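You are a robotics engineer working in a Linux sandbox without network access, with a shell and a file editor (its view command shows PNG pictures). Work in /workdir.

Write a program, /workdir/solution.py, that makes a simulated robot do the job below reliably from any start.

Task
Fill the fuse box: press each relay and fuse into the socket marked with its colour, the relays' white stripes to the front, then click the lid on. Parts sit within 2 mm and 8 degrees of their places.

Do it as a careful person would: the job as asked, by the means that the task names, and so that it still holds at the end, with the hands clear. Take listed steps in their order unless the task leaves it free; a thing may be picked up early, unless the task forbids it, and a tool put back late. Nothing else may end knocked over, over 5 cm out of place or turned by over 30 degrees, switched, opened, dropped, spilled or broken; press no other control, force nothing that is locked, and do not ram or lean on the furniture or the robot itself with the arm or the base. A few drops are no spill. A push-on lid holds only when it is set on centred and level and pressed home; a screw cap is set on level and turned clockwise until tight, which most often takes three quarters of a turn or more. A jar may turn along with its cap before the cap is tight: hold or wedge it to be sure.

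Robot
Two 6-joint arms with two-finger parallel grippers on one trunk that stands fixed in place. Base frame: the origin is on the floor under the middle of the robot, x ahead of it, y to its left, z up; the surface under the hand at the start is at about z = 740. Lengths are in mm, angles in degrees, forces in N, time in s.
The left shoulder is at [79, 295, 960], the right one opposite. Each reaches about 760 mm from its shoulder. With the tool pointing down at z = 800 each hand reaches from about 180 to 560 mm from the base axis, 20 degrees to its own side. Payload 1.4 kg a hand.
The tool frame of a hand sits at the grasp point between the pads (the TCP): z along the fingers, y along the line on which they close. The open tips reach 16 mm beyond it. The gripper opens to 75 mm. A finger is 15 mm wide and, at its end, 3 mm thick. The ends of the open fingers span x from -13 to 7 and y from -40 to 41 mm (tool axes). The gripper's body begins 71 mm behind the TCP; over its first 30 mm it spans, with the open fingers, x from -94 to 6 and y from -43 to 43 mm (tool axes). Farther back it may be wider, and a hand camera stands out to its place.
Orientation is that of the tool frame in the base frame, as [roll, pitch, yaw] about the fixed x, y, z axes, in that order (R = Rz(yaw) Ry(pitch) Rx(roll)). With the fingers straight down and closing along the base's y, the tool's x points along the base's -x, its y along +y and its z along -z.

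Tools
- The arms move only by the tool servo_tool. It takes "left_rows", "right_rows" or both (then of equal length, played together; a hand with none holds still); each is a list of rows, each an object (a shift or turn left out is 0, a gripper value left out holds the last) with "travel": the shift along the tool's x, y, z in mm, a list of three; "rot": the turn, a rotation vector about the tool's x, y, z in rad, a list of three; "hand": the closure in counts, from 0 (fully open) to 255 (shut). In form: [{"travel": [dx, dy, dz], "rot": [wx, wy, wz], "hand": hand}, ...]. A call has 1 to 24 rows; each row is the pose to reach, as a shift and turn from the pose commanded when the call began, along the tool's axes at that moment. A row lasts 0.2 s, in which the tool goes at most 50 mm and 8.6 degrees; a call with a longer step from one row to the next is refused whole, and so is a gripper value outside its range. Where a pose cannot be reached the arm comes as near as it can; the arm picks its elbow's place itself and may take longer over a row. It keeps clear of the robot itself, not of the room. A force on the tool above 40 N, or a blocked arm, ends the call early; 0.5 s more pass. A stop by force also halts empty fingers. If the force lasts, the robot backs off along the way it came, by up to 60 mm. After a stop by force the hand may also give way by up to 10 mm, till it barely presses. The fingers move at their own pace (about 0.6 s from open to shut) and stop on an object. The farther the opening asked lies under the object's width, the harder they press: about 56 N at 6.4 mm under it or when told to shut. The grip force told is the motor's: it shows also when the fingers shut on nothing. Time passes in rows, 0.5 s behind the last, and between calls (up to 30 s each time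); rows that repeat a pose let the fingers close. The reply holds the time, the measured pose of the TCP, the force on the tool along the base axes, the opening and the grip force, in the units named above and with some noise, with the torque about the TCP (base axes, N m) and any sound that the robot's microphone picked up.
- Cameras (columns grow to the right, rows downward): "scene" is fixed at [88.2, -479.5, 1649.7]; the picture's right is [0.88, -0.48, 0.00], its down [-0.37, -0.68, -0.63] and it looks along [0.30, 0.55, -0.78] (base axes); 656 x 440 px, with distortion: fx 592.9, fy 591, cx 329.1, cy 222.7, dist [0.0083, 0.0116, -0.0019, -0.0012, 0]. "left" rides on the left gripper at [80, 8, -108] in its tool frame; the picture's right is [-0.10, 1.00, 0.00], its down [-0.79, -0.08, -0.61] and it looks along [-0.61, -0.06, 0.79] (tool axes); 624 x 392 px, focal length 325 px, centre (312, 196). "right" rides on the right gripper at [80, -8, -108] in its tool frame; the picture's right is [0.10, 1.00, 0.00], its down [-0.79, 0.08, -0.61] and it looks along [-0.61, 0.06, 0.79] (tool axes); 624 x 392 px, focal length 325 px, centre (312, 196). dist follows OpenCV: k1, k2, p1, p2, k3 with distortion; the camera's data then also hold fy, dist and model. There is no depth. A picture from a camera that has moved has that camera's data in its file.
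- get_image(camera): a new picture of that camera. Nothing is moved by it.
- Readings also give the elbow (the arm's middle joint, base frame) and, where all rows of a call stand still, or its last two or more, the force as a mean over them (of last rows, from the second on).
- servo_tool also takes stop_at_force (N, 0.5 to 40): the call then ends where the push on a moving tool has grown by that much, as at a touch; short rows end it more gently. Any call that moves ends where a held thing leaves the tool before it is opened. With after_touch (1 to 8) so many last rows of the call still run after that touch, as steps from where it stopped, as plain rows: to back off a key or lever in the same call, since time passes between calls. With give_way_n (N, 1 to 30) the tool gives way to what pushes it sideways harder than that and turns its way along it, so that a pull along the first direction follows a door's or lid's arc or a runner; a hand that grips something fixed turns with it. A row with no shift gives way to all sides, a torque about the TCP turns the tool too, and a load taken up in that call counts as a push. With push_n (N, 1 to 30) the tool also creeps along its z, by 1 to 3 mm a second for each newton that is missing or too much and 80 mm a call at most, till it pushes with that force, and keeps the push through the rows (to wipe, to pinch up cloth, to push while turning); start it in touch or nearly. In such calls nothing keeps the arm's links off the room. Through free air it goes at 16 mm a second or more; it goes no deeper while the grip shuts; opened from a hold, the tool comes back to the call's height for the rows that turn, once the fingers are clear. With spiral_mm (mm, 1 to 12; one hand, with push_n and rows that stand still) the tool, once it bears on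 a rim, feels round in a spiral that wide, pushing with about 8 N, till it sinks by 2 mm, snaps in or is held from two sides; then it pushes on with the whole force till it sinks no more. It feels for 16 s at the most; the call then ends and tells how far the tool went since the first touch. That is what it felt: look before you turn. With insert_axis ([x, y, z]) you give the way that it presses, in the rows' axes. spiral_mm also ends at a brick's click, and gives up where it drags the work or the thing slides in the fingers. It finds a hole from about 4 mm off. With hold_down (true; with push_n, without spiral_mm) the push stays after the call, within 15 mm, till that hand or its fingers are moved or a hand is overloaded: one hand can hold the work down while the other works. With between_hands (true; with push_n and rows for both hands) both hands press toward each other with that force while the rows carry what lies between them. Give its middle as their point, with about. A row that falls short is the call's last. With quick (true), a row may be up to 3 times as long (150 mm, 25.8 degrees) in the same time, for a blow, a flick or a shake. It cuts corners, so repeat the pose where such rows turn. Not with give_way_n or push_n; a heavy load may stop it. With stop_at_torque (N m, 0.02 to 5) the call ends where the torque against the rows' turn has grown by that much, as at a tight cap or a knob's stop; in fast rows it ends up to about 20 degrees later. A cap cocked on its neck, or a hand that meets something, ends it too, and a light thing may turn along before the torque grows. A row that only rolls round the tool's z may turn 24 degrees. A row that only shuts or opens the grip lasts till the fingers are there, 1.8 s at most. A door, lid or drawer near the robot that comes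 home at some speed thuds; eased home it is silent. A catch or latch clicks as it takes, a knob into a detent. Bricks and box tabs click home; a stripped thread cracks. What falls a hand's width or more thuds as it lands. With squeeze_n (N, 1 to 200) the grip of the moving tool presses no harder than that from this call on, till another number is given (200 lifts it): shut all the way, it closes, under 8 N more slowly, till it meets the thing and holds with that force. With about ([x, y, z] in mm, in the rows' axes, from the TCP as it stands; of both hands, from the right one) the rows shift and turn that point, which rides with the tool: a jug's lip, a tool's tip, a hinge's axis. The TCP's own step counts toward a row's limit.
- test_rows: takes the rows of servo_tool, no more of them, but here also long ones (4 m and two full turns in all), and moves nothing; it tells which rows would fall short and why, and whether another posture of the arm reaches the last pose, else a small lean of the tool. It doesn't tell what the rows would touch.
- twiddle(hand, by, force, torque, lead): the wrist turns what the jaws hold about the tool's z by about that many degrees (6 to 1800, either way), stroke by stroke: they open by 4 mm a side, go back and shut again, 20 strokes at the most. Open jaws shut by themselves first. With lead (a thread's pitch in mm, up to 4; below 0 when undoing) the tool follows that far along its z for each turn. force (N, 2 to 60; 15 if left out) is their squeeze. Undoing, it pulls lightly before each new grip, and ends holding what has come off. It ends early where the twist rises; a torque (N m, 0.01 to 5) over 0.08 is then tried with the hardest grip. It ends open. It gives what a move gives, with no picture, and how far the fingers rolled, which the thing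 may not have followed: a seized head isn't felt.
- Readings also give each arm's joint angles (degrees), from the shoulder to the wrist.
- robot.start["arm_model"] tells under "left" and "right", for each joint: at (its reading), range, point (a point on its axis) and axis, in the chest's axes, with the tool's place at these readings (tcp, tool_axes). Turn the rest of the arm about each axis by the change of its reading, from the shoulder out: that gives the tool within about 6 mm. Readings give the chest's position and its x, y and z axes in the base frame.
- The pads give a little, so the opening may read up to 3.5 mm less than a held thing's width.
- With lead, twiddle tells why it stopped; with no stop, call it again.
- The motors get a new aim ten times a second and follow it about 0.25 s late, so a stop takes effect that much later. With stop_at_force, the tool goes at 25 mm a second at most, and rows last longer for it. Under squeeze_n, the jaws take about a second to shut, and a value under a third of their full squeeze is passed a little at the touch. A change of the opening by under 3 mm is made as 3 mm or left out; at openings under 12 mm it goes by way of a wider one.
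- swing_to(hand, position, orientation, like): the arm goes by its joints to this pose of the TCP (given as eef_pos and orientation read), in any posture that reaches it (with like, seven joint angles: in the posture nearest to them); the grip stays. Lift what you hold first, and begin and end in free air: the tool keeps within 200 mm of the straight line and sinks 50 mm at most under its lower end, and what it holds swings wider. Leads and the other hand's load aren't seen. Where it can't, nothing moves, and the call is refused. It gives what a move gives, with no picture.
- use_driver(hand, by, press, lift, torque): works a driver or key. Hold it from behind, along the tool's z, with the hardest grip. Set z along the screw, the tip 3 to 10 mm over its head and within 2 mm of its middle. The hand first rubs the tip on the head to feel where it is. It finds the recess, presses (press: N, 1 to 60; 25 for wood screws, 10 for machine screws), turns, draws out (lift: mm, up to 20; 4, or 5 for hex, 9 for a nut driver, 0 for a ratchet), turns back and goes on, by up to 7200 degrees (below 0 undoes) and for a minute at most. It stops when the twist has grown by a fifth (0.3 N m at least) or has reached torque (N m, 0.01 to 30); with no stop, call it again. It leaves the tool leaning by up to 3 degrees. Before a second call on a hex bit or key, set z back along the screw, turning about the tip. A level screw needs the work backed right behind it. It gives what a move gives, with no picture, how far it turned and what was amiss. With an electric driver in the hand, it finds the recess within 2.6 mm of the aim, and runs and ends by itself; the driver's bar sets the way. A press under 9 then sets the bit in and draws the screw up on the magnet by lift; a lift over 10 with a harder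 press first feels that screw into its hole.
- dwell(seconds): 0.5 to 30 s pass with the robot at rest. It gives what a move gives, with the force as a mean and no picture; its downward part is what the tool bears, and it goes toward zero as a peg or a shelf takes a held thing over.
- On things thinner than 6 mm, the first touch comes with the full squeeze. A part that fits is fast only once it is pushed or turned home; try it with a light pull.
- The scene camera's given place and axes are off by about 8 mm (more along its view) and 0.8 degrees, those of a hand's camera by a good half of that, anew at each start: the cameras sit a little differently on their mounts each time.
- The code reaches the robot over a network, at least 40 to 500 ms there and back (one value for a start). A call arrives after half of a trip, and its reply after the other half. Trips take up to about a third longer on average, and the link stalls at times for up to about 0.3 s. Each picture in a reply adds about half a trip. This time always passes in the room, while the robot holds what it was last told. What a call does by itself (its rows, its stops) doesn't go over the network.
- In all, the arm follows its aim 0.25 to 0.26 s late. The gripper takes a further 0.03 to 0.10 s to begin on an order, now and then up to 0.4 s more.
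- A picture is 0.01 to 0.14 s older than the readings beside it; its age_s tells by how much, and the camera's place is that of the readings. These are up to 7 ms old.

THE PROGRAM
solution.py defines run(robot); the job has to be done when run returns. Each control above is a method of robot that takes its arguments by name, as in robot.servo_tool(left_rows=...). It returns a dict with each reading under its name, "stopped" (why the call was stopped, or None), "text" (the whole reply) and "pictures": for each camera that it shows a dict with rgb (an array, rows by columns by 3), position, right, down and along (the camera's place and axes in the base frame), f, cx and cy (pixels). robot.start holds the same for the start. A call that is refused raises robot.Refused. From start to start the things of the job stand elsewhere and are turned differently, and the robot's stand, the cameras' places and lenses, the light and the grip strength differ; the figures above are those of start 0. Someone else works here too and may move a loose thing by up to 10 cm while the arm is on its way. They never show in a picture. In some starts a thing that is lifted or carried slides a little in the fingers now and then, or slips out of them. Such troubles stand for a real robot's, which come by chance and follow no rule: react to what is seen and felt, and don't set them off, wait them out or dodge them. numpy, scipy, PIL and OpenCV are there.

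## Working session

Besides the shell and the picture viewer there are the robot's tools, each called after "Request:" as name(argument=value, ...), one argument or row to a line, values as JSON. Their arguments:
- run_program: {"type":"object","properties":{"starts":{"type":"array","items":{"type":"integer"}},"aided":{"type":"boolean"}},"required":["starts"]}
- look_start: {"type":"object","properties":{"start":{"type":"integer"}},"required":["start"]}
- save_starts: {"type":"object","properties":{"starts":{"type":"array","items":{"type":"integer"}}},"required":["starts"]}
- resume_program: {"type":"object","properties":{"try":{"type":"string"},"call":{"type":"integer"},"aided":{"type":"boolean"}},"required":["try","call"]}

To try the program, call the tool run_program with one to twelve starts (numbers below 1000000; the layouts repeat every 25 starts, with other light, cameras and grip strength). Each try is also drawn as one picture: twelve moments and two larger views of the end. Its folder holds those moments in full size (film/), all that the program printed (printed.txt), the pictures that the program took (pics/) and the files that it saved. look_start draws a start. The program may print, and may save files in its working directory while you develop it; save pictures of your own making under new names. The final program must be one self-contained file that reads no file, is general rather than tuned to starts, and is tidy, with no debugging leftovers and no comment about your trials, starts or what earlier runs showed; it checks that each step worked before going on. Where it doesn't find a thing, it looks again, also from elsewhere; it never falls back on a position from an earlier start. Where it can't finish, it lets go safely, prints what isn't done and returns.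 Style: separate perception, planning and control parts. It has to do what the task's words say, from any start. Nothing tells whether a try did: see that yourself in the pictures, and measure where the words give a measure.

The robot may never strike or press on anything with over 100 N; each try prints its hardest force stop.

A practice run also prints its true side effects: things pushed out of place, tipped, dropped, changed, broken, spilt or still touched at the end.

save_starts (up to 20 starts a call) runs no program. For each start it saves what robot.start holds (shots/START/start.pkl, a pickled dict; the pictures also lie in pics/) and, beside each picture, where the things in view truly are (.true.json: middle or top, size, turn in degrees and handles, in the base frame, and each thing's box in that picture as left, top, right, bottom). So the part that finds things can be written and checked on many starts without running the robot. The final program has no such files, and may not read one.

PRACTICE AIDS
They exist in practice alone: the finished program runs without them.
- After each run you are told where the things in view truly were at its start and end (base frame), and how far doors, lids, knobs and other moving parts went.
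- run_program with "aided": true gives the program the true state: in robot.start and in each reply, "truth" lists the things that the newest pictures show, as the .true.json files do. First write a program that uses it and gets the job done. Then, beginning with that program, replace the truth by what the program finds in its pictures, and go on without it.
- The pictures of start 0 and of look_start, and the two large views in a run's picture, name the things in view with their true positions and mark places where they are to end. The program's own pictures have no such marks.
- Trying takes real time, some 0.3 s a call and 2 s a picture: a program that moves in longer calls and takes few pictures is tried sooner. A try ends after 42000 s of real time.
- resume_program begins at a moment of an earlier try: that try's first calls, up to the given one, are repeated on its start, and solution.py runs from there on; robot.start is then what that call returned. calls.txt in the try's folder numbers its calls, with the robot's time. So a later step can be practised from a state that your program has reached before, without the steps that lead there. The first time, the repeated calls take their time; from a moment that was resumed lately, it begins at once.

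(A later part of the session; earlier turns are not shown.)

Request:
run_program(
  starts=[1,2,3,5,6,7],
  aided=true,
)

```text
start 1: the program ran to its end; ended at 660 s after 400 calls; force stops 1, the hardest at 41 N; side effects: none; picture: runs/016_start1/film.png
truly, at the start (base frame, mm): grey relay middle [409.0, 232.0, 767.0], turned -52.0 degrees; black relay middle [444.0, 186.0, 767.0], turned -52.0 degrees; purple relay middle [436.0, 291.0, 767.0], turned -52.0 degrees; black relay middle [472.0, 245.0, 767.0], turned -52.0 degrees; grey relay middle [373.0, 278.0, 767.0], turned -52.0 degrees; orange fuse middle [590.0, -174.0, 765.0], turned -97.0 degrees; yellow fuse middle [532.0, -167.0, 765.0], turned -97.0 degrees; blue fuse middle [573.0, -311.0, 765.0], turned -97.0 degrees; green fuse middle [521.0, -259.0, 765.0], turned -97.0 degrees; red fuse middle [578.0, -266.0, 765.0], turned -97.0 degrees; yellow fuse middle [527.0, -213.0, 765.0], turned -97.0 degrees; orange fuse middle [584.0, -220.0, 765.0], turned -97.0 degrees; green fuse middle [515.0, -304.0, 765.0], turned -97.0 degrees; fuse box lid middle [609.0, 353.0, 773.0], turned -93.0 degrees; relay holder middle [431.0, 250.0, 750.0], turned -52.0 degrees; fuse holder middle [553.0, -239.0, 750.0], turned -97.0 degrees
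truly, at the end (base frame, mm): grey relay middle [552.0, -80.0, 784.0], turned -90.0 degrees; black relay middle [552.0, -30.0, 784.0], turned -91.0 degrees; purple relay middle [552.0, 20.0, 784.0], turned -91.0 degrees; black relay middle [552.0, 70.0, 784.0], turned -90.0 degrees; grey relay middle [552.0, 120.0, 783.0], turned -91.0 degrees; orange fuse middle [498.0, 127.0, 781.0], turned -90.0 degrees; yellow fuse middle [498.0, 96.0, 781.0], turned -90.0 degrees; blue fuse middle [498.0, 66.0, 782.0], turned -90.0 degrees; green fuse middle [498.0, 35.0, 781.0], turned -90.0 degrees; red fuse middle [498.0, 5.0, 781.0], turned -90.0 degrees; yellow fuse middle [498.0, -26.0, 781.0], turned -90.0 degrees; orange fuse middle [498.0, -56.0, 781.0], turned -90.0 degrees; green fuse middle [498.0, -87.0, 781.0], turned -90.0 degrees; fuse box lid middle [520.0, 20.0, 801.0], turned -90.0 degrees; relay holder middle [431.0, 250.0, 750.0], turned -52.0 degrees; fuse holder middle [553.0, -239.0, 750.0], turned -97.0 degrees
ocket 7 (orange) orange rise 0.0
[357 586s] CARRY right green from fuse holder (-29, -69) to fuse socket 8 (green) lean 24 room 42
[359 589s]   see fuse holder right [ 559.6  -236.78  756.81   -0.     -0.     -3.42] sup 1.00 179 sag [ 0.38 -3.6 ]
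[361 591s]   see fuse holder right [ 559.45 -235.41  756.21    0.      0.     -3.18] sup 0.98 262 sag [ 0.27 -3.48]
[363 594s]   took [-0.7  -1.2   1.27  0.02  0.26 -0.29] gap 7.7
[366 599s]   held [ 0.84  0.61  0.06  0.25 -0.66  0.13] sup 0.87 74
[366 599s]   see fuse box right [527.34  21.96 774.31  -0.    -0.     3.29] sup 0.96 984 sag [ 0.35 -4.04]
[368 601s]   held [ 1.07  0.64 -0.08  0.25 -0.73  0.3 ] sup 0.93 77
[368 601s]   see fuse box right [527.55  21.13 774.32   0.     0.     3.22] sup 0.96 891 sag [ 0.25 -4.01]
[370 606s]   held [ 0.86  0.58  0.03  0.38 -0.68 -0.21] sup 0.92 78
[370 606s]   inbox [ -21.04 -106.85    6.33   -0.53   -0.51   -0.86] F [3.1 1.3 3.5] lead [-1.17 -1.06 -0.58]
[371 609s] REPLY ['heard: snap']
[372 610s]   pressed True [(365, 1.2), (367, 2.1), (369, 3.5), (371, 16.8), (372, -1.0)]
[375 613s]   see fuse box right [526.78  20.34 775.75   0.     0.     3.48] sup 0.93 1045 sag [-0.17 -3.78]
[375 613s]   seat fuse socket 8 (green) green rise 0.0
[377 616s]   see lid left [610.76 354.23 783.03   0.    -0.    -5.02] sup 0.92 249 sag [0.84 0.12]
[379 619s]   mount left [ 3.58 -1.77 -5.86] 0.82
[379 619s]   see lid left [609.13 359.12 783.75   0.    -0.    -4.85] sup 0.93 236 sag [0.7  0.41]
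[381 620s]   see lid left [609.58 355.8  785.     0.    -0.    -4.48] sup 0.88 216 sag [0.22 0.35]
[383 623s]   took [-1.81 -0.14 -3.21  0.4   0.11  0.28] gap 67.5
[387 632s]   held [ 0.04 -0.43 -0.8   0.52  0.26  0.17] sup 0.82 198
[387 632s]   see fuse box left [522.6   21.78 778.06  -0.    -0.    -1.28] sup 0.73 725 sag [1.26 0.05]
[389 637s]   held [-0.17 -0.45 -0.7   0.5   0.32  0.17] sup 0.70 169
[389 637s]   see fuse box left [523.16  20.84 778.83   0.     0.    -1.37] sup 0.72 988 sag [ 1.45 -0.11]
[391 643s]   held [-1.13  0.12  0.   -0.03 -0.13 -0.34] sup 0.61 144
[391 643s]   inbox [-1.98  0.51 37.69 -0.43 -0.4  -0.09] F [ 4.5 -3.4  2.4] lead [-0.62 -0.62 -0.95]
[393 648s] REPLY ['heard: snap']
[394 650s]   pressed True [(388, 0.2), (390, 2.4), (392, 16.5), (393, 18.0), (394, -1.5)]
[395 650s]   held [-0.12 -0.47 -0.56  0.33 -0.29  0.17] sup 0.66 161
[395 650s]   inbox [-1.06 -0.49 35.99  0.07  0.11  0.22] F [-10.9   9.   -1.5] lead [ 0.89 -0.06 -0.04]
[400 660s] END cpu 55 pictures 130

start 2: the program ran to its end; ended at 752 s after 373 calls; force stops 0; side effects: none; picture: runs/016_start2/film.png
truly, at the start (base frame, mm): grey relay middle [348.0, 370.0, 767.0], turned -102.0 degrees; black relay middle [336.0, 313.0, 767.0], turned -102.0 degrees; purple relay middle [410.0, 386.0, 767.0], turned -102.0 degrees; black relay middle [398.0, 329.0, 767.0], turned -102.0 degrees; grey relay middle [360.0, 426.0, 767.0], turned -102.0 degrees; orange fuse middle [467.0, -116.0, 765.0], turned -104.0 degrees; yellow fuse middle [411.0, -102.0, 765.0], turned -104.0 degrees; blue fuse middle [434.0, -250.0, 765.0], turned -104.0 degrees; green fuse middle [389.0, -192.0, 765.0], turned -104.0 degrees; red fuse middle [445.0, -205.0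, 765.0], turned -104.0 degrees; yellow fuse middle [400.0, -147.0, 765.0], turned -104.0 degrees; orange fuse middle [456.0, -161.0, 765.0], turned -104.0 degrees; green fuse middle [378.0, -236.0, 765.0], turned -104.0 degrees; fuse box lid middle [620.0, 404.0, 773.0], turned -97.0 degrees; relay holder middle [376.0, 364.0, 750.0], turned -102.0 degrees; fuse holder middle [422.0, -176.0, 750.0], turned -104.0 degrees
truly, at the end (base frame, mm): grey relay middle [552.0, -30.0, 784.0], turned -91.0 degrees; black relay middle [552.0, 120.0, 783.0], turned -90.0 degrees; purple relay middle [552.0, 70.0, 784.0], turned -91.0 degrees; black relay middle [553.0, 20.0, 784.0], turned -90.0 degrees; grey relay middle [552.0, 170.0, 783.0], turned -91.0 degrees; orange fuse middle [498.0, 177.0, 781.0], turned -90.0 degrees; yellow fuse middle [498.0, 146.0, 781.0], turned -90.0 degrees; blue fuse middle [498.0, 116.0, 781.0], turned -90.0 degrees; green fuse middle [498.0, 85.0, 781.0], turned -90.0 degrees; red fuse middle [498.0, 55.0, 781.0], turned -90.0 degrees; yellow fuse middle [498.0, 24.0, 781.0], turned -90.0 degrees; orange fuse middle [498.0, -6.0, 781.0], turned -90.0 degrees; green fuse middle [498.0, -37.0, 781.0], turned -90.0 degrees; fuse box lid middle [520.0, 70.0, 801.0], turned -90.0 degrees; relay holder middle [376.0, 364.0, 750.0], turned -102.0 degrees; fuse holder middle [422.0, -176.0, 750.0], turned -104.0 degrees
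4 ] sup 0.81 954 sag [-0.15 -0.01]
[330 653s]   seat fuse socket 7 (orange) orange rise 0.0
[330 653s] CARRY right green from fuse holder (-29, -69) to fuse socket 8 (green) lean 24 room 41
[332 660s]   see fuse holder right [ 426.68 -177.28  758.85    0.      0.    -15.06] sup 1.00 281 sag [ 0.24 -0.48]
[334 662s]   see fuse holder right [ 427.1  -177.61  757.13   -0.     -0.    -14.96] sup 0.95 262 sag [ 0.19 -0.37]
[336 667s]   took [-0.49 -0.73 -0.71 -0.06  0.03 -0.44] gap 7.8
[339 672s]   held [ 1.58 -0.24 -0.78  0.59 -1.96 -0.02] sup 0.89 47
[339 672s]   see fuse box right [525.73  69.93 777.15  -0.    -0.    -1.42] sup 0.81 795 sag [-0.17 -0.13]
[341 678s]   held [ 0.68 -0.2  -0.15  0.51  0.13  0.52] sup 0.87 46
[341 678s]   see fuse box right [525.95  69.73 777.33  -0.    -0.    -1.5 ] sup 0.80 705 sag [-0.13 -0.14]
[343 686s]   held [ 0.06 -0.17  0.17  0.42  0.34  0.26] sup 0.88 50
[343 686s]   inbox [ -21.39 -106.73    5.93    0.39    0.42   -0.53] F [4.9 3.9 2.6] lead [-1.04 -1.03  0.16]
[344 690s] REPLY ['heard: snap']
[345 692s]   pressed True [(338, 2.2), (340, 1.6), (342, 2.6), (344, 14.1), (345, -0.4)]
[348 696s]   see fuse box right [525.47  70.62 778.06  -0.    -0.    -1.34] sup 0.80 861 sag [-0.1  -0.16]
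[348 696s]   seat fuse socket 8 (green) green rise 0.0
[350 702s]   see lid left [607.27 416.88 786.32  -0.     0.    -3.42] sup 0.87 206 sag [2.01 2.19]
[352 705s]   see lid left [613.61 415.76 787.04  -0.     0.    -3.54] sup 1.00 250 sag [2.21 1.71]
[354 708s]   see lid left [614.37 413.   786.66   0.    -0.    -3.71] sup 0.97 235 sag [2.03 1.68]
[356 712s]   took [-0.39 -0.69 -1.21  0.22  0.01  0.25] gap 67.5
[360 722s]   held [-0.11  0.84  1.23  0.52  0.32  0.16] sup 0.76 181
[360 722s]   see fuse box left [516.39  75.89 779.48   0.    -0.     3.47] sup 0.78 774 sag [2.26 3.2 ]
[362 727s]   held [-0.32  0.8   1.38  0.54  0.38  0.18] sup 0.68 161
[362 727s]   see fuse box left [516.08  75.53 779.45  -0.     0.     3.35] sup 0.73 972 sag [2.31 3.26]
[364 734s]   held [-0.61 -0.16  1.52  0.73  0.63  0.44] sup 0.70 166
[364 734s]   inbox [-1.65 -0.44 37.73  0.18  0.18  0.34] F [0.6 0.4 3.5] lead [ 0.61  0.05 -1.21]
[366 739s] REPLY ['heard: snap']
[367 741s]   pressed True [(361, 0.7), (363, 3.5), (365, 17.6), (366, 22.8), (367, 0.4)]
[368 741s]   held [-0.65 -0.4   1.44  0.79  1.71  0.42] sup 0.70 166
[368 741s]   inbox [-1.05 -0.46 35.98  0.15  0.27  0.25] F [-5.7  3.6  0.4] lead [ 0.08  0.44 -0.1 ]
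[373 752s] END cpu 92 pictures 124

start 3: the program ran to its end; ended at 831 s after 424 calls; force stops 0; side effects: none; picture: runs/016_start3/film.png
truly, at the start (base frame, mm): grey relay middle [326.0, 277.0, 767.0], turned -69.0 degrees; black relay middle [346.0, 223.0, 767.0], turned -69.0 degrees; purple relay middle [369.0, 325.0, 767.0], turned -69.0 degrees; black relay middle [390.0, 271.0, 767.0], turned -69.0 degrees; grey relay middle [305.0, 331.0, 767.0], turned -69.0 degrees; orange fuse middle [364.0, -85.0, 765.0], turned -68.0 degrees; yellow fuse middle [310.0, -107.0, 765.0], turned -68.0 degrees; blue fuse middle [416.0, -214.0, 765.0], turned -68.0 degrees; green fuse middle [345.0, -192.0, 765.0], turned -68.0 degrees; red fuse middle [398.0, -171.0, 765.0], turned -68.0 degrees; yellow fuse middle [327.0, -150.0, 765.0], turned -68.0 degrees; orange fuse middle [381.0, -128.0, 765.0], turned -68.0 degrees; green fuse middle [362.0, -235.0, 765.0], turned -68.0 degrees; fuse box lid middle [561.0, 395.0, 773.0], turned -69.0 degrees; fuse holder middle [363.0, -160.0, 750.0], turned -68.0 degrees; relay holder middle [353.0, 287.0, 750.0], turned -69.0 degrees
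truly, at the end (base frame, mm): grey relay middle [552.0, -30.0, 784.0], turned -90.0 degrees; black relay middle [552.0, 20.0, 783.0], turned -90.0 degrees; purple relay middle [552.0, 70.0, 783.0], turned -91.0 degrees; black relay middle [552.0, 120.0, 784.0], turned -90.0 degrees; grey relay middle [552.0, 170.0, 783.0], turned -90.0 degrees; orange fuse middle [498.0, -6.0, 781.0], turned -90.0 degrees; yellow fuse middle [498.0, 24.0, 781.0], turned -90.0 degrees; blue fuse middle [498.0, 116.0, 781.0], turned -90.0 degrees; green fuse middle [498.0, -37.0, 781.0], turned -90.0 degrees; red fuse middle [498.0, 55.0, 781.0], turned -90.0 degrees; yellow fuse middle [498.0, 146.0, 781.0], turned -90.0 degrees; orange fuse middle [498.0, 177.0, 781.0], turned -90.0 degrees; green fuse middle [498.0, 85.0, 781.0], turned -90.0 degrees; fuse box lid middle [520.0, 70.0, 801.0], turned -90.0 degrees; relay holder middle [353.0, 287.0, 750.0], turned -69.0 degrees; fuse holder middle [363.0, -161.0, 750.0], turned -68.0 degrees
.65   0.    -0.     3.61] sup 0.93 1315 sag [0.16 0.45]
[379 737s]   seat fuse socket 4 (green) green rise 0.0
[379 737s] CARRY right red from fuse holder (29, -23) to fuse socket 5 (red) lean 32 room 39
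[382 744s]   see fuse holder right [ 352.64 -147.63  763.51   -0.      0.     24.51] sup 0.97 142 sag [3.71 2.57]
[384 747s]   see fuse holder right [ 352.52 -148.03  763.27   -0.      0.     24.55] sup 0.97 161 sag [3.63 2.51]
[386 751s]   took [-0.7   2.1  -0.27  0.04  0.04  0.42] gap 7.9
[390 758s]   held [ 1.26 -0.53 -0.96  0.36 -0.71 -0.05] sup 0.98 52
[390 758s]   see fuse box right [508.19  85.06 782.29  -0.     0.     2.77] sup 0.91 1248 sag [2.42 1.2 ]
[392 761s]   held [ 1.   -0.65 -0.89 -0.05 -0.6  -0.09] sup 1.00 53
[392 761s]   see fuse box right [507.69  85.77 782.22  -0.     0.     2.97] sup 0.89 1255 sag [2.26 1.12]
[394 767s]   held [ 1.06 -0.59 -0.92  0.12 -0.56 -0.  ] sup 0.98 52
[394 767s]   inbox [-21.26 -15.09   7.91  -0.56  -0.64  -0.57] F [1.6 0.9 3.5] lead [-1.95 -0.55 -1.71]
[396 772s] REPLY ['heard: snap']
[397 774s]   pressed True [(391, 1.2), (393, 3.5), (395, 13.5), (396, 20.8), (397, -1.6)]
[400 778s]   see fuse box right [508.16  84.15 782.81   0.    -0.     3.42] sup 0.89 1329 sag [2.07 1.53]
[400 778s]   seat fuse socket 5 (red) red rise 0.0
[403 786s]   see lid left [556.94 398.01 782.69   0.     0.    24.51] sup 0.90 179 sag [ 0.1 -0.2]
[405 789s]   see lid left [561.76 397.97 782.59   0.    -0.    24.88] sup 0.90 227 sag [0.19 0.07]
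[407 792s]   see lid left [562.26 396.61 782.62   0.    -0.    24.84] sup 0.87 215 sag [0.14 0.07]
[409 796s]   took [-0.76  0.5   0.02  0.03  0.37 -0.28] gap 67.6
[412 802s]   held [-0.85  0.92  0.97  0.37  0.32 -0.19] sup 0.72 168
[412 802s]   see fuse box left [520.57  69.83 776.84   0.    -0.     3.62] sup 0.83 811 sag [0.09 0.58]
[414 808s]   held [-1.15 -0.21  1.14  0.6   0.48  0.22] sup 0.68 158
[414 808s]   see fuse box left [519.48  68.68 776.83  -0.     0.     3.45] sup 0.79 982 sag [0.17 0.69]
[416 814s]   held [-1.26 -0.16  1.26  0.8   0.09  0.37] sup 0.63 149
[416 814s]   inbox [-1.65 -0.24 37.4   0.2  -0.71  0.41] F [ 3.6 -1.3  4.4] lead [ 0.65  0.35 -1.17]
[417 818s] REPLY ['heard: snap']
[418 820s]   pressed True [(411, 0.0), (413, 0.1), (415, 4.4), (417, 17.9), (418, 2.0)]
[419 820s]   held [-0.88 -0.58  0.86  0.7   1.2   0.21] sup 0.73 172
[419 820s]   inbox [-0.51 -0.75 35.72  0.17 -0.04  0.13] F [-3.3  2.2  2. ] lead [-0.6  -0.81  0.13]
[424 831s] END cpu 53 pictures 140

start 5: the program ran to its end; ended at 595 s after 365 calls; force stops 0; side effects: none; picture: runs/016_start5/film.png
truly, at the start (base frame, mm): grey relay middle [354.0, 277.0, 767.0], turned -70.0 degrees; black relay middle [374.0, 222.0, 767.0], turned -70.0 degrees; purple relay middle [398.0, 324.0, 767.0], turned -70.0 degrees; black relay middle [418.0, 270.0, 767.0], turned -70.0 degrees; grey relay middle [334.0, 331.0, 767.0], turned -70.0 degrees; orange fuse middle [400.0, -200.0, 765.0], turned -113.0 degrees; yellow fuse middle [347.0, -178.0, 765.0], turned -113.0 degrees; blue fuse middle [347.0, -328.0, 765.0], turned -113.0 degrees; green fuse middle [311.0, -263.0, 765.0], turned -113.0 degrees; red fuse middle [365.0, -285.0, 765.0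], turned -113.0 degrees; yellow fuse middle [329.0, -220.0, 765.0], turned -113.0 degrees; orange fuse middle [383.0, -243.0, 765.0], turned -113.0 degrees; green fuse middle [294.0, -305.0, 765.0], turned -113.0 degrees; fuse box lid middle [596.0, 365.0, 773.0], turned -93.0 degrees; fuse holder middle [347.0, -253.0, 750.0], turned -113.0 degrees; relay holder middle [381.0, 287.0, 750.0], turned -70.0 degrees
truly, at the end (base frame, mm): grey relay middle [552.0, -80.0, 784.0], turned -90.0 degrees; black relay middle [374.0, 222.0, 767.0], turned -70.0 degrees; purple relay middle [552.0, 20.0, 784.0], turned -90.0 degrees; black relay middle [552.0, -30.0, 784.0], turned -90.0 degrees; grey relay middle [552.0, 120.0, 784.0], turned -90.0 degrees; orange fuse middle [499.0, 126.0, 781.0], turned -90.0 degrees; yellow fuse middle [498.0, 96.0, 781.0], turned -90.0 degrees; blue fuse middle [498.0, 66.0, 781.0], turned -90.0 degrees; green fuse middle [498.0, -87.0, 781.0], turned -90.0 degrees; red fuse middle [498.0, 5.0, 781.0], turned -90.0 degrees; yellow fuse middle [498.0, -26.0, 781.0], turned -90.0 degrees; orange fuse middle [498.0, -56.0, 781.0], turned -90.0 degrees; green fuse middle [498.0, 35.0, 781.0], turned -90.0 degrees; fuse box lid middle [520.0, 20.0, 801.0], turned -90.0 degrees; relay holder middle [381.0, 287.0, 750.0], turned -70.0 degrees; fuse holder middle [346.0, -255.0, 750.0], turned -113.0 degrees
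20s]   seat fuse socket 6 (yellow) yellow rise 0.0
[321 520s] CARRY right orange from fuse holder (29, 23) to fuse socket 7 (orange) lean 24 room 42
[323 524s]   see fuse holder right [ 351.03 -243.42  757.09    0.     -0.    -23.38] sup 0.97 149 sag [ 3.56 -1.71]
[325 526s]   see fuse holder right [ 349.67 -243.52  756.97    0.     -0.    -23.39] sup 0.97 173 sag [ 3.68 -1.45]
[327 529s]   took [-0.38  0.24  0.7  -0.06 -0.3   0.1 ] gap 7.8
[330 533s]   held [ 0.9  -0.72 -0.39  0.12 -0.33 -0.46] sup 0.85 41
[330 533s]   see fuse box right [522.3   29.29 775.44  -0.     0.    -0.97] sup 0.95 1040 sag [ 3.02 -1.04]
[332 536s]   held [ 0.79 -0.66 -0.31  0.07 -0.16 -0.17] sup 0.90 43
[332 536s]   see fuse box right [522.6   28.39 775.5    0.    -0.    -1.01] sup 0.92 921 sag [ 3.02 -0.93]
[334 541s]   held [ 0.62 -0.81 -0.21 -0.19 -0.32 -0.36] sup 0.94 47
[334 541s]   inbox [-21.41 -76.21   7.62   0.     0.15  -0.52] F [4.8 3.  3.7] lead [-0.76 -1.51 -1.88]
[335 543s] REPLY ['heard: snap']
[336 545s]   pressed True [(329, 1.2), (331, 0.9), (333, 3.7), (335, 15.2), (336, 0.6)]
[339 548s]   see fuse box right [521.73  29.43 776.81   0.    -0.    -0.54] sup 0.93 1076 sag [ 3.15 -0.91]
[339 548s]   seat fuse socket 7 (orange) orange rise 0.0
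[341 551s]   see lid left NONE
[343 553s]   see lid left [582.31 358.94 786.03   0.     0.    -7.43] sup 0.85 188 sag [-0.59  3.81]
[345 556s]   see lid left [587.87 362.77 786.87   0.     0.    -7.76] sup 0.95 244 sag [-0.82  3.6 ]
[347 558s]   see lid left [587.4  365.93 786.65   0.     0.    -7.51] sup 0.90 222 sag [-0.87  3.59]
[349 561s]   took [-0.14 -0.99  0.06  0.09 -0.09  0.16] gap 67.7
[353 570s]   held [-0.06  0.95  0.15  0.27  0.27  0.19] sup 0.87 186
[353 570s]   see fuse box left [511.71  16.14 781.31   0.    -0.    -4.34] sup 0.74 758 sag [0.15 2.31]
[355 575s]   held [ 0.   -0.42  0.12  0.55  0.07  0.61] sup 0.80 175
[355 575s]   see fuse box left [512.7   16.08 782.    -0.     0.    -4.15] sup 0.73 1023 sag [0.17 2.12]
[357 581s]   held [-0.15 -0.19  0.18  0.5   0.16  0.52] sup 0.79 172
[357 581s]   inbox [-0.8  -0.05 38.78 -0.1  -0.31  0.35] F [-3.4  2.2 -1.1] lead [-0.34 -0.48 -2.33]
[358 584s] REPLY ['heard: snap']
[359 586s]   pressed True [(352, -2.5), (354, -0.7), (356, -1.1), (358, 11.5), (359, -3.1)]
[360 586s]   held [-0.09 -0.37  0.1   0.59  0.46  0.58] sup 0.81 176
[360 586s]   inbox [-0.43 -0.61 35.57  0.14 -0.11  0.22] F [-2.9  1.3 -3.1] lead [-0.74  0.05 -0.09]
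[365 595s] END cpu 46 pictures 120

start 6: the program ran to its end; ended at 567 s after 333 calls; force stops 0; side effects: none; picture: runs/016_start6/film.png
truly, at the start (base frame, mm): grey relay middle [354.0, 200.0, 767.0], turned -101.0 degrees; black relay middle [343.0, 143.0, 767.0], turned -101.0 degrees; purple relay middle [416.0, 218.0, 767.0], turned -101.0 degrees; black relay middle [406.0, 161.0, 767.0], turned -101.0 degrees; grey relay middle [365.0, 257.0, 767.0], turned -101.0 degrees; orange fuse middle [384.0, -145.0, 765.0], turned -100.0 degrees; yellow fuse middle [327.0, -135.0, 765.0], turned -100.0 degrees; blue fuse middle [360.0, -281.0, 765.0], turned -100.0 degrees; green fuse middle [311.0, -226.0, 765.0], turned -100.0 degrees; red fuse middle [368.0, -236.0, 765.0], turned -100.0 degrees; yellow fuse middle [319.0, -181.0, 765.0], turned -100.0 degrees; orange fuse middle [376.0, -191.0, 765.0], turned -100.0 degrees; green fuse middle [303.0, -271.0, 765.0], turned -100.0 degrees; fuse box lid middle [616.0, 349.0, 773.0], turned -94.0 degrees; relay holder middle [382.0, 195.0, 750.0], turned -101.0 degrees; fuse holder middle [343.0, -208.0, 750.0], turned -100.0 degrees
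truly, at the end (base frame, mm): grey relay middle [552.0, -80.0, 784.0], turned -90.0 degrees; black relay middle [343.0, 143.0, 767.0], turned -101.0 degrees; purple relay middle [552.0, 20.0, 783.0], turned -91.0 degrees; black relay middle [406.0, 161.0, 767.0], turned -101.0 degrees; grey relay middle [552.0, 120.0, 784.0], turned -91.0 degrees; orange fuse middle [498.0, 127.0, 781.0], turned -90.0 degrees; yellow fuse middle [498.0, 96.0, 781.0], turned -90.0 degrees; blue fuse middle [360.0, -281.0, 765.0], turned -100.0 degrees; green fuse middle [498.0, -87.0, 781.0], turned -90.0 degrees; red fuse middle [498.0, 5.0, 781.0], turned -90.0 degrees; yellow fuse middle [498.0, -26.0, 781.0], turned -90.0 degrees; orange fuse middle [498.0, -56.0, 781.0], turned -90.0 degrees; green fuse middle [498.0, 35.0, 783.0], turned -90.0 degrees; fuse box lid middle [520.0, 20.0, 801.0], turned -90.0 degrees; fuse holder middle [343.0, -208.0, 750.0], turned -100.0 degrees; relay holder middle [382.0, 195.0, 750.0], turned -101.0 degrees
p 0.88 1086 sag [3.   0.53]
[290 489s]   seat fuse socket 6 (yellow) yellow rise 0.0
[290 489s] CARRY right orange from fuse holder (29, 23) to fuse socket 7 (orange) lean 24 room 43
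[293 497s]   see fuse holder right [ 348.47 -207.09  759.06    0.      0.     -8.29] sup 0.91 139 sag [ 0.36 -1.21]
[295 499s]   see fuse holder right [ 347.48 -207.84  758.82   -0.     -0.     -8.58] sup 0.92 162 sag [ 0.47 -0.96]
[297 502s]   took [ 0.12 -0.27 -0.79  0.2  -0.01 -0.1 ] gap 7.7
[300 507s]   held [ 0.24  0.03 -0.18  0.05 -0.48 -0.17] sup 0.89 55
[300 507s]   see fuse box right [519.88  25.06 776.2   -0.    -0.     1.6 ] sup 0.90 976 sag [ 0.78 -0.8 ]
[302 509s]   held [ 0.28  0.02 -0.21  0.05 -0.48 -0.3 ] sup 0.94 58
[302 509s]   see fuse box right [519.91  25.1  776.13  -0.    -0.     1.51] sup 0.88 903 sag [ 0.84 -0.78]
[304 514s]   held [ 0.04  0.08  0.46  0.36 -1.69 -0.12] sup 0.97 58
[304 514s]   inbox [-21.46 -76.19   7.93  -0.28  -1.63   0.39] F [-5.4 -2.8  2.4] lead [-1.39  0.72 -1.08]
[305 517s] REPLY ['heard: snap']
[306 518s]   pressed True [(299, 2.6), (301, 1.0), (303, 2.4), (305, 16.5), (306, 3.1)]
[309 522s]   see fuse box right [521.06  21.92 777.39   0.     0.     1.49] sup 0.90 1015 sag [ 0.5  -0.61]
[309 522s]   seat fuse socket 7 (orange) orange rise 0.0
[311 525s]   see lid left [614.24 356.47 783.87   0.    -0.    -5.72] sup 0.89 236 sag [2.61 0.81]
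[313 528s]   see lid left [611.65 359.22 785.48   0.    -0.    -5.32] sup 0.96 247 sag [1.93 1.4 ]
[315 530s]   see lid left [612.64 361.74 784.09  -0.     0.    -5.89] sup 0.92 233 sag [2.26 0.96]
[317 533s]   took [ 0.91 -0.24  1.03  0.06 -0.23 -0.16] gap 67.7
[321 542s]   held [-0.96 -0.38  0.44  0.47  0.48  0.38] sup 0.89 201
[321 542s]   see fuse box left [523.31  27.57 777.92  -0.    -0.    -1.58] sup 0.81 805 sag [2.86 0.62]
[323 547s]   held [-1.01 -0.39  0.46  0.46  0.49  0.42] sup 0.78 176
[323 547s]   see fuse box left [523.88  28.1  777.87   0.     0.    -1.53] sup 0.81 1063 sag [2.88 0.56]
[325 552s]   held [-1.1  -0.4   0.51  0.46  0.5   0.41] sup 0.79 179
[325 552s]   inbox [-0.86 -0.07 37.05  0.01 -0.18 -0.01] F [ 4.7 -3.9  5.5] lead [-0.42 -0.45 -0.57]
[326 556s] REPLY ['heard: snap']
[327 557s]   pressed True [(320, -2.7), (322, -0.6), (324, 5.5), (326, 15.9), (327, 0.4)]
[328 557s]   held [-1.14 -0.45  0.46  0.52  1.07  0.36] sup 0.80 179
[328 557s]   inbox [-0.61 -0.55 35.68  0.16  0.01 -0.01] F [-10.4   6.4   0.4] lead [-1.03 -0.45  0.78]
[333 567s] END cpu 42 pictures 110

start 7: the program ran to its end; ended at 607 s after 370 calls; force stops 0; side effects: none; picture: runs/016_start7/film.png
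truly, at the start (base frame, mm): grey relay middle [441.0, 302.0, 767.0], turned -104.0 degrees; black relay middle [427.0, 246.0, 767.0], turned -104.0 degrees; purple relay middle [504.0, 317.0, 767.0], turned -104.0 degrees; black relay middle [490.0, 260.0, 767.0], turned -104.0 degrees; grey relay middle [454.0, 359.0, 767.0], turned -104.0 degrees; orange fuse middle [536.0, -232.0, 765.0], turned -107.0 degrees; yellow fuse middle [481.0, -215.0, 765.0], turned -107.0 degrees; blue fuse middle [496.0, -364.0, 765.0], turned -107.0 degrees; green fuse middle [454.0, -303.0, 765.0], turned -107.0 degrees; red fuse middle [509.0, -320.0, 765.0], turned -107.0 degrees; yellow fuse middle [467.0, -259.0, 765.0], turned -107.0 degrees; orange fuse middle [523.0, -276.0, 765.0], turned -107.0 degrees; green fuse middle [440.0, -347.0, 765.0], turned -107.0 degrees; fuse box lid middle [622.0, 333.0, 773.0], turned -91.0 degrees; relay holder middle [469.0, 295.0, 750.0], turned -104.0 degrees; fuse holder middle [488.0, -289.0, 750.0], turned -107.0 degrees
truly, at the end (base frame, mm): grey relay middle [552.0, -80.0, 784.0], turned -90.0 degrees; black relay middle [552.0, -30.0, 784.0], turned -91.0 degrees; purple relay middle [552.0, 20.0, 783.0], turned -90.0 degrees; black relay middle [552.0, 70.0, 783.0], turned -90.0 degrees; grey relay middle [552.0, 120.0, 783.0], turned -91.0 degrees; orange fuse middle [498.0, 127.0, 781.0], turned -90.0 degrees; yellow fuse middle [498.0, 96.0, 781.0], turned -90.0 degrees; blue fuse middle [498.0, 66.0, 781.0], turned -90.0 degrees; green fuse middle [498.0, 35.0, 781.0], turned -90.0 degrees; red fuse middle [498.0, 5.0, 781.0], turned -90.0 degrees; yellow fuse middle [498.0, -26.0, 781.0], turned -90.0 degrees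; orange fuse middle [498.0, -56.0, 781.0], turned -90.0 degrees; green fuse middle [498.0, -87.0, 781.0], turned -90.0 degrees; fuse box lid middle [520.0, 20.0, 801.0], turned -90.0 degrees; relay holder middle [469.0, 295.0, 750.0], turned -104.0 degrees; fuse holder middle [488.0, -289.0, 750.0], turned -107.0 degrees
3 66
[325 530s]   see fuse box right [518.73  21.07 777.74   0.    -0.     0.98] sup 0.95 895 sag [0.04 0.26]
[327 535s]   held [ 1.56 -0.08 -0.13 -0.1  -2.3   0.24] sup 0.93 70
[327 535s]   inbox [ -20.39 -106.91    5.77    0.07   -0.02   -0.24] F [3.5 2.4 1.6] lead [-1.7  -1.25  0.41]
[328 538s] REPLY ['heard: snap']
[329 539s]   pressed True [(322, 1.5), (324, 1.2), (326, 1.6), (328, 15.6), (329, 0.6)]
[332 543s]   see fuse box right [518.    21.71 778.17   0.     0.     1.23] sup 0.94 1065 sag [-0.15  0.4 ]
[332 543s]   seat fuse socket 8 (green) green rise 2.2
[332 543s] CARRY right green from fuse box (-22.55, -106.68) to fuse socket 8 (green) lean 20 room 41
[334 545s]   see fuse box right [517.64  22.31 778.3   -0.    -0.     1.44] sup 0.94 1103 sag [-0.15  0.4 ]
[336 546s]   see fuse box right [517.68  22.75 777.32   0.    -0.     1.33] sup 0.93 1024 sag [-0.1   0.26]
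[338 550s]   took [ 0.98 -0.2   0.17  0.12  0.11 -0.3 ] gap 7.8
[343 558s]   pressed False [(337, 2.2), (338, 1.5), (339, 19.9), (340, 25.2), (341, 29.6), (342, 34.3), (343, 4.6)]
[346 561s]   see fuse box right [518.37  21.19 778.18  -0.    -0.     1.17] sup 0.94 1054 sag [-0.1   0.35]
[346 561s]   seat fuse socket 8 (green) green rise 0.0
[348 564s]   see lid left [622.56 337.1  782.39   0.     0.    -0.02] sup 0.82 205 sag [ 0.72 -0.06]
[350 567s]   mount left [ -7.84   3.63 -10.2 ] 0.94
[350 567s]   see lid left [623.19 337.87 783.75   0.    -0.     0.03] sup 0.86 215 sag [ 0.96 -0.01]
[352 569s]   see lid left [624.14 333.89 783.73   0.     0.     0.36] sup 0.86 216 sag [ 0.41 -0.22]
[354 573s]   took [-1.19  1.28  0.05  0.18 -0.    0.21] gap 67.6
[358 581s]   held [ 0.11 -0.63 -4.56  0.11 -0.32  0.12] sup 0.79 172
[358 581s]   see fuse box left [522.48  22.31 777.59  -0.    -0.     1.27] sup 0.79 737 sag [0.99 0.45]
[360 586s]   held [ 0.05 -0.67 -4.53  0.1  -0.37  0.12] sup 0.79 173
[360 586s]   see fuse box left [522.53  21.46 777.96   0.     0.     1.13] sup 0.74 859 sag [1.05 0.42]
[362 592s]   held [ 0.14 -0.7  -4.6   0.12 -0.44  0.15] sup 0.73 176
[362 592s]   inbox [-0.46 -0.25 36.75  0.12 -0.33  0.32] F [ 3.8 -3.9  4.9] lead [ 0.09  0.36 -0.75]
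[363 595s] REPLY ['heard: snap']
[364 597s]   pressed True [(357, 0.7), (359, -1.1), (361, 4.9), (363, 14.9), (364, -2.1)]
[365 597s]   held [-0.01 -0.7  -4.55  0.11  0.01  0.14] sup 0.82 178
[365 597s]   inbox [-0.51 -0.62 35.64  0.16 -0.16  0.23] F [-10.1   7.2  -2.1] lead [-0.66  0.1   0.32]
[370 607s] END cpu 43 pictures 120
```

```bash
cd /workdir && cat > dev/dig.py <<'EOF'
import sys,re,glob
for d in sorted(sum((glob.glob(f'/workdir/runs/{a}*') for a in sys.argv[1:]),[])):
    print('=====',d); n=0; tries=[]; k=0
    for l in open(d+'/printed.txt'):
        l=l.rstrip(); body=re.sub(r'^\[\d+ \d+s\] *','',l)
        nums=lambda: [float(x) for x in re.findall(r'-?\d+\.?\d*',body)]
        show=False
        if body.startswith('CARRY'):
            if k: tries.append(k)
            k=0; last=l
        elif body.startswith('inbox'): k+=1
        elif body.startswith('held'):
            v=nums(); show=abs(v[2])>2.5 or abs(v[4])>4 or abs(v[0])>3.5 or v[6]<0.6
        elif body.startswith('see'): show='NONE' in body or float(body.split('sup ')[1][:4])<0.7
        elif body.startswith('seat'): 
            r=float(body.split()[-1]); show= r!=0 and not (6<r<10.5 and body.split('(')[1].split(')')[0]!=body.split()[-3])
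        elif body.startswith('pressed'): show='True' not in body
        elif body.startswith('REPLY'): show=body!="REPLY ['heard: snap']"
        elif body.startswith('took'): v=nums(); show=max(map(abs,v[:3]))>2.6
        elif body.startswith('mount'): show=False
        else: show=True
        if show: print(l[:260])
    print('entries',tries+[k])
EOF
python dev/dig.py 016
```

```text
===== /workdir/runs/016_start1
[11 24s] SURVEY ['grey', 'black', 'purple', 'black', 'grey', 'orange', 'yellow', 'blue', 'green', 'red', 'yellow', 'orange', 'green'] [['grey', 'grey', 'black', 'purple', 'black'], ['yellow', 'yellow', 'green', 'green', 'orange', 'orange', 'red', 'blue']]
[235 391s]   held [ 1.3  -0.72  1.05  0.02 -4.16  0.08] sup 0.77 46
[267 445s]   held [ 0.22  0.6   1.64 -0.83 -4.81  0.82] sup 0.94 72
[273 455s] REPLY ['stopped in row 4 (right hand): the force on the tool passed its limit at 41 N (the readings are from after the stop); the commanded pose is now the measured one']
[274 456s]   pressed False [(268, 16.3), (269, 23.0), (270, 27.2), (271, 28.8), (272, 32.3), (273, 12.8), (274, 13.6)]
[332 546s]   held [ 0.63  0.64  2.89 -0.36 -2.35  0.81] sup 0.84 68
[383 623s]   took [-1.81 -0.14 -3.21  0.4   0.11  0.28] gap 67.5
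[400 660s] END cpu 55 pictures 130
entries [1, 1, 3, 1, 1, 1, 2, 2, 1, 2, 1, 3, 1, 2, 1, 1, 3]
===== /workdir/runs/016_start2
[19 39s] SURVEY ['grey', 'black', 'purple', 'black', 'grey', 'orange', 'yellow', 'blue', 'green', 'red', 'yellow', 'orange', 'green'] [['grey', 'grey', 'black', 'purple', 'black'], ['yellow', 'yellow', 'green', 'green', 'orange', 'orange', 'red', 'blue']]
[45 85s]   held [-1.22 -0.2   4.47 -1.    0.39  0.28] sup 0.96 107
[47 88s]   held [ 0.69 -0.    3.67 -0.83  0.09  0.54] sup 0.95 103
[49 94s]   held [-0.42 -0.08  4.13 -0.64  0.19 -0.11] sup 0.88 96
[232 437s]   took [-0.87  1.08 -3.92  0.15  0.29 -0.22] gap 7.8
[373 752s] END cpu 92 pictures 124
entries [1, 1, 1, 2, 1, 1, 1, 1, 1, 1, 1, 3, 1, 1, 1, 1, 3]
===== /workdir/runs/016_start3
[20 42s] SURVEY ['grey', 'black', 'purple', 'black', 'grey', 'orange', 'yellow', 'blue', 'green', 'red', 'yellow', 'orange', 'green'] [['grey', 'grey', 'black', 'purple', 'black'], ['yellow', 'yellow', 'green', 'green', 'orange', 'orange', 'red', 'blue']]
[424 831s] END cpu 53 pictures 140
entries [1, 1, 2, 1, 1, 1, 1, 1, 1, 1, 2, 1, 1, 3, 2, 1, 1, 1, 3]
===== /workdir/runs/016_start5
[15 30s] SURVEY ['grey', 'black', 'purple', 'black', 'grey', 'orange', 'yellow', 'blue', 'green', 'red', 'yellow', 'orange', 'green'] [['grey', 'grey', 'grey', 'purple', 'black'], ['yellow', 'yellow', 'green', 'green', 'orange', 'orange', 'red', 'blue']]
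[77 127s]   held [-0.44 -0.6   4.22  0.09  0.07 -0.41] sup 0.93 88
[79 130s]   held [-0.31 -0.56  4.12 -0.02  0.18 -0.26] sup 0.89 84
[81 134s]   held [ 1.97 -0.78  3.73 -0.04 -0.15  0.23] sup 0.93 89
the fuse holder has moved
[341 551s]   see lid left NONE
[365 595s] END cpu 46 pictures 120
entries [1, 1, 1, 1, 2, 1, 1, 1, 1, 1, 1, 1, 1, 1, 1, 1, 3]
===== /workdir/runs/016_start6
[15 31s] SURVEY ['grey', 'black', 'purple', 'black', 'grey', 'orange', 'yellow', 'blue', 'green', 'red', 'yellow', 'orange', 'green'] [['grey', 'grey', 'grey', 'purple', 'grey'], ['yellow', 'yellow', 'green', 'green', 'orange', 'orange', 'red', None]]
[41 70s]   held [-0.2   0.09  4.02 -0.2   0.18 -0.21] sup 0.94 95
[43 72s]   held [ 1.98  0.31  2.96 -0.2  -4.26  0.2 ] sup 0.93 94
[45 78s]   held [ 1.54 -0.46  3.4  -0.08 -0.2   0.5 ] sup 0.93 99
[48 82s]   held [-0.16  0.14  4.03 -0.22  0.31 -0.07] sup 0.92 92
[50 87s]   held [ 0.37  0.11  3.82  0.25  0.13 -0.36] sup 0.95 96
[189 319s]   seat fuse socket 6 (yellow) green rise 6.0
[233 389s]   held [ 0.74 -0.39  3.92 -0.56  0.21 -0.18] sup 0.62 33
[235 391s]   held [ 1.41 -0.07  4.51 -0.5  -1.98  0.21] sup 0.73 37
[237 396s]   held [-1.59 -0.51  1.84 -0.46  6.12 -0.28] sup 0.69 38
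[242 405s]   pressed False [(236, 6.1), (238, 21.8), (239, 29.0), (240, 30.2), (241, 33.7), (242, 2.9)]
[333 567s] END cpu 42 pictures 110
entries [1, 2, 1, 1, 1, 1, 1, 5, 1, 1, 1, 2, 1, 3]
===== /workdir/runs/016_start7
[12 26s] SURVEY ['grey', 'black', 'purple', 'black', 'grey', 'orange', 'yellow', 'blue', 'green', 'red', 'yellow', 'orange', 'green'] [['grey', 'grey', 'black', 'purple', 'black'], ['yellow', 'yellow', 'green', 'green', 'orange', 'orange', 'red', 'blue']]
[332 543s]   seat fuse socket 8 (green) green rise 2.2
[343 558s]   pressed False [(337, 2.2), (338, 1.5), (339, 19.9), (340, 25.2), (341, 29.6), (342, 34.3), (343, 4.6)]
[358 581s]   held [ 0.11 -0.63 -4.56  0.11 -0.32  0.12] sup 0.79 172
[360 586s]   held [ 0.05 -0.67 -4.53  0.1  -0.37  0.12] sup 0.79 173
[362 592s]   held [ 0.14 -0.7  -4.6   0.12 -0.44  0.15] sup 0.73 176
[365 597s]   held [-0.01 -0.7  -4.55  0.11  0.01  0.14] sup 0.82 178
[370 607s] END cpu 43 pictures 120
entries [1, 1, 1, 1, 5, 1, 1, 1, 1, 1, 1, 1, 1, 1, 1, 1, 2]
```

```bash
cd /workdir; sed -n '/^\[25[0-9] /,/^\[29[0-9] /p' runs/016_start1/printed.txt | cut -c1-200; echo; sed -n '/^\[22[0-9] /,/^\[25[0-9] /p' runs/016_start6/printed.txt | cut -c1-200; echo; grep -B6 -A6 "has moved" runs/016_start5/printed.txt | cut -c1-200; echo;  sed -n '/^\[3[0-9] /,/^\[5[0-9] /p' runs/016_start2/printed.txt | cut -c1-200
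```

```text
[253 420s]   held [ 1.31  0.67 -0.47 -0.72 -0.54  0.83] sup 0.97 69
[253 420s]   see fuse box right [536.25  23.32 776.51  -0.    -0.     2.77] sup 0.91 1096 sag [ 0.41 -4.53]
[255 423s]   held [ 1.37  0.61 -0.5  -0.85 -0.53  0.71] sup 0.92 65
[255 423s]   see fuse box right [536.8   22.78 776.73   0.     0.     2.72] sup 0.89 1204 sag [ 0.32 -4.56]
[257 428s]   held [ 1.04  0.65  0.45 -0.92 -2.66  0.96] sup 0.93 68
[257 428s]   inbox [-19.82  48.69  12.4    0.18  -3.06  -0.21] F [2.5 4.4 8.1] lead [-2.87 -2.75 -5.02]
[260 431s]   held [ 1.48  0.63 -0.53 -0.56 -0.55  0.56] sup 0.83 59
[260 431s]   see fuse box right [535.34  24.35 777.28   0.     0.     3.04] sup 0.91 1233 sag [ 0.27 -4.48]
[262 436s]   held [ 0.43  0.64  1.18 -0.71 -3.92  0.97] sup 0.94 72
[262 436s]   inbox [-23.21  48.77  13.1   -0.37  -4.07   0.35] F [2.5 4.  5.3] lead [-1.67 -1.42 -4.88]
[265 440s]   held [ 1.4   0.64 -0.52 -0.59 -0.54  0.58] sup 0.85 60
[265 440s]   see fuse box right [535.69  24.48 777.21   0.     0.     3.17] sup 0.91 1237 sag [ 0.23 -4.41]
[267 445s]   held [ 0.22  0.6   1.64 -0.83 -4.81  0.82] sup 0.94 72
[267 445s]   inbox [-21.74  45.62   9.06  -1.4   -4.73   0.5 ] F [2.1 3.2 2.2] lead [-1.    1.2  -0.87]
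[273 455s] REPLY ['stopped in row 4 (right hand): the force on the tool passed its limit at 41 N (the readings are from after the stop); the commanded pose is now the measured one']
[274 456s]   pressed False [(268, 16.3), (269, 23.0), (270, 27.2), (271, 28.8), (272, 32.3), (273, 12.8), (274, 13.6)]
[277 460s]   see fuse box right [538.    21.81 778.87   0.     0.     3.13] sup 0.90 1354 sag [-0.21 -4.01]
[277 460s]   seat fuse socket 3 (blue) blue rise 0.0
[277 460s] CARRY right green from fuse holder (-29, -23) to fuse socket 4 (green) lean 32 room 37
[279 464s]   see fuse holder right [ 563.34 -236.05  756.66    0.      0.     -3.62] sup 0.96 399 sag [ 0.71 -3.85]
[281 465s]   see fuse holder right [ 563.32 -235.15  756.42   -0.     -0.     -3.45] sup 0.92 411 sag [ 0.73 -3.76]
[283 469s]   took [-0.23 -0.44 -0.58  0.12 -0.01 -0.09] gap 7.9
[287 475s]   held [ 1.28  0.56 -0.63  0.11 -0.62  0.12] sup 0.82 64
[287 475s]   see fuse box right [534.99  22.52 776.42  -0.    -0.     2.93] sup 0.89 1153 sag [ 0.32 -4.4 ]
[289 478s]   held [ 1.08  0.62 -0.61  0.03 -0.37  0.34] sup 0.78 61
[289 478s]   see fuse box right [535.41  22.22 776.34   0.     0.     2.94] sup 0.88 1336 sag [ 0.27 -4.43]
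[291 483s]   held [ 1.21  0.67 -0.56 -0.13 -0.67  0.51] sup 0.90 70

[220 367s]   held [ 0.41  0.11 -1.07  0.3  -0.31  0.13] sup 0.95 55
[220 367s]   inbox [-21.31 -45.69   7.28  -0.24  -0.14  -0.43] F [4.9 3.7 5.2] lead [-1.11 -0.68 -0.96]
[223 371s]   see fuse box right [521.03  22.54 777.96   0.     0.     1.68] sup 0.93 1175 sag [ 0.4  -0.57]
[223 371s]   seat fuse socket 6 (yellow) green rise 8.5
[223 371s] CARRY left green from fuse box (-22.55, -45.72) to fuse socket 4 (green) lean 28 room 41
[226 379s]   see fuse box left [525.29  25.59 779.03   0.     0.    -1.74] sup 0.94 1062 sag [3.03 0.5 ]
[228 381s]   see fuse box left [526.03  27.64 778.58  -0.    -0.    -1.44] sup 0.92 1125 sag [3.   0.51]
[230 385s]   took [-0.06  0.32  0.59 -0.27 -0.06 -0.01] gap 7.9
[233 389s]   held [ 0.74 -0.39  3.92 -0.56  0.21 -0.18] sup 0.62 33
[233 389s]   see fuse box left [523.43  25.21 777.95   0.     0.    -1.9 ] sup 0.94 1176 sag [2.57 0.43]
[235 391s]   held [ 1.41 -0.07  4.51 -0.5  -1.98  0.21] sup 0.73 37
[235 391s]   see fuse box left [522.75  23.92 777.71   0.     0.    -2.03] sup 0.93 1113 sag [2.58 0.4 ]
[237 396s]   held [-1.59 -0.51  1.84 -0.46  6.12 -0.28] sup 0.69 38
[237 396s]   inbox [-24.72  14.48   6.09   1.31   7.51  -0.69] F [ 1.3 -2.4  6.1] lead [-0.74 -1.14 -1.65]
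[242 405s]   pressed False [(236, 6.1), (238, 21.8), (239, 29.0), (240, 30.2), (241, 33.7), (242, 2.9)]
[245 408s]   see fuse box left [523.52  25.58 778.85  -0.    -0.    -1.86] sup 0.93 1192 sag [2.76 0.52]
[245 408s]   seat fuse socket 4 (green) green rise 0.0
[245 408s] CARRY right red from fuse holder (29, -23) to fuse socket 5 (red) lean 28 room 35
[248 415s]   see fuse holder right [ 345.24 -205.52  758.99   -0.     -0.     -8.46] sup 0.96 203 sag [ 0.8  -0.85]
[250 416s]   see fuse holder right [ 345.47 -205.95  759.02    0.      0.     -8.44] sup 0.95 272 sag [ 0.79 -0.89]

[127 211s] REPLY ['heard: snap']
[128 212s]   pressed True [(122, 1.0), (124, 5.4), (126, 18.6), (127, 18.7), (128, 2.5)]
[131 216s]   see fuse box left [511.57  19.52 782.42  -0.     0.    -4.25] sup 0.93 987 sag [0.   2.45]
[131 216s]   seat relay socket 3 (purple) purple rise 0.0
[131 216s] CARRY left orange from fuse holder (29, 69) to fuse socket 1 (orange) lean 36 room 38
[134 220s]   see fuse holder left [ 330.71 -254.7   770.81   -0.      0.    -26.4 ] sup 0.94 253 sag [0.1  2.08]
the fuse holder has moved
[134 220s] CARRY left orange from fuse holder (29, 69) to fuse socket 1 (orange) lean 36 room 35
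[137 225s]   see fuse holder left [ 330.87 -255.94  772.55   -0.      0.    -26.56] sup 0.94 319 sag [0.14 2.26]
[140 228s]   see fuse holder left [ 332.88 -254.99  771.6     0.     -0.    -26.32] sup 0.91 444 sag [0.11 2.36]
[142 231s]   took [-1.03  0.33 -0.62  0.09 -0.08  0.32] gap 7.8
[145 236s]   held [ 0.85 -0.14 -1.46 -0.22 -0.16 -0.09] sup 0.93 53
[145 236s]   see fuse box left [504.45  11.82 779.29   0.     0.    -4.13] sup 0.90 898 sag [-1.35  2.06]

[31 61s]   held [ 0.33 -0.05 -0.57  0.02 -0.17 -0.41] sup 0.99 113
[31 61s]   see fuse box left [514.5   76.53 780.4   -0.     0.     3.26] sup 1.00 718 sag [2.68 3.77]
[33 67s]   held [-0.41 -0.05 -0.17  0.03 -0.11 -0.39] sup 0.98 115
[33 67s]   inbox [ 31.67 -50.05   8.24  -0.33  -0.07   0.18] F [ 4.  -4.   3.9] lead [-0.45 -0.18 -1.01]
[36 72s]   see fuse box left [515.1   73.93 781.43  -0.     0.     3.62] sup 0.93 420 sag [2.42 3.21]
[36 72s]   seat relay socket 4 (black) grey rise 7.5
[36 72s] CARRY left grey from fuse box (31.5, -50.0) to relay socket 1 (grey) lean 28 room 39
[38 74s]   see fuse box left [517.64  73.66 781.23  -0.     0.     3.48] sup 0.94 296 sag [2.71 2.74]
[40 76s]   see fuse box left [514.79  73.54 780.36   0.    -0.     3.5 ] sup 0.91 631 sag [2.32 3.22]
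[42 80s]   took [-0.32  0.2  -0.79  0.17 -0.19 -0.06] gap 27.3
[45 85s]   held [-1.22 -0.2   4.47 -1.    0.39  0.28] sup 0.96 107
[45 85s]   see fuse box left [521.39  77.34 778.97  -0.     0.     3.03] sup 1.00 511 sag [2.76 3.  ]
[47 88s]   held [ 0.69 -0.    3.67 -0.83  0.09  0.54] sup 0.95 103
[47 88s]   see fuse box left [521.48  77.17 779.14   0.    -0.     3.12] sup 1.00 601 sag [2.74 3.01]
[49 94s]   held [-0.42 -0.08  4.13 -0.64  0.19 -0.11] sup 0.88 96
[49 94s]   inbox [ 31.62 100.2    7.97   0.12  -0.41  -1.08] F [ 2.7 -0.3  4.6] lead [-0.67 -0.16 -0.79]
[50 97s] REPLY ['heard: snap']
```

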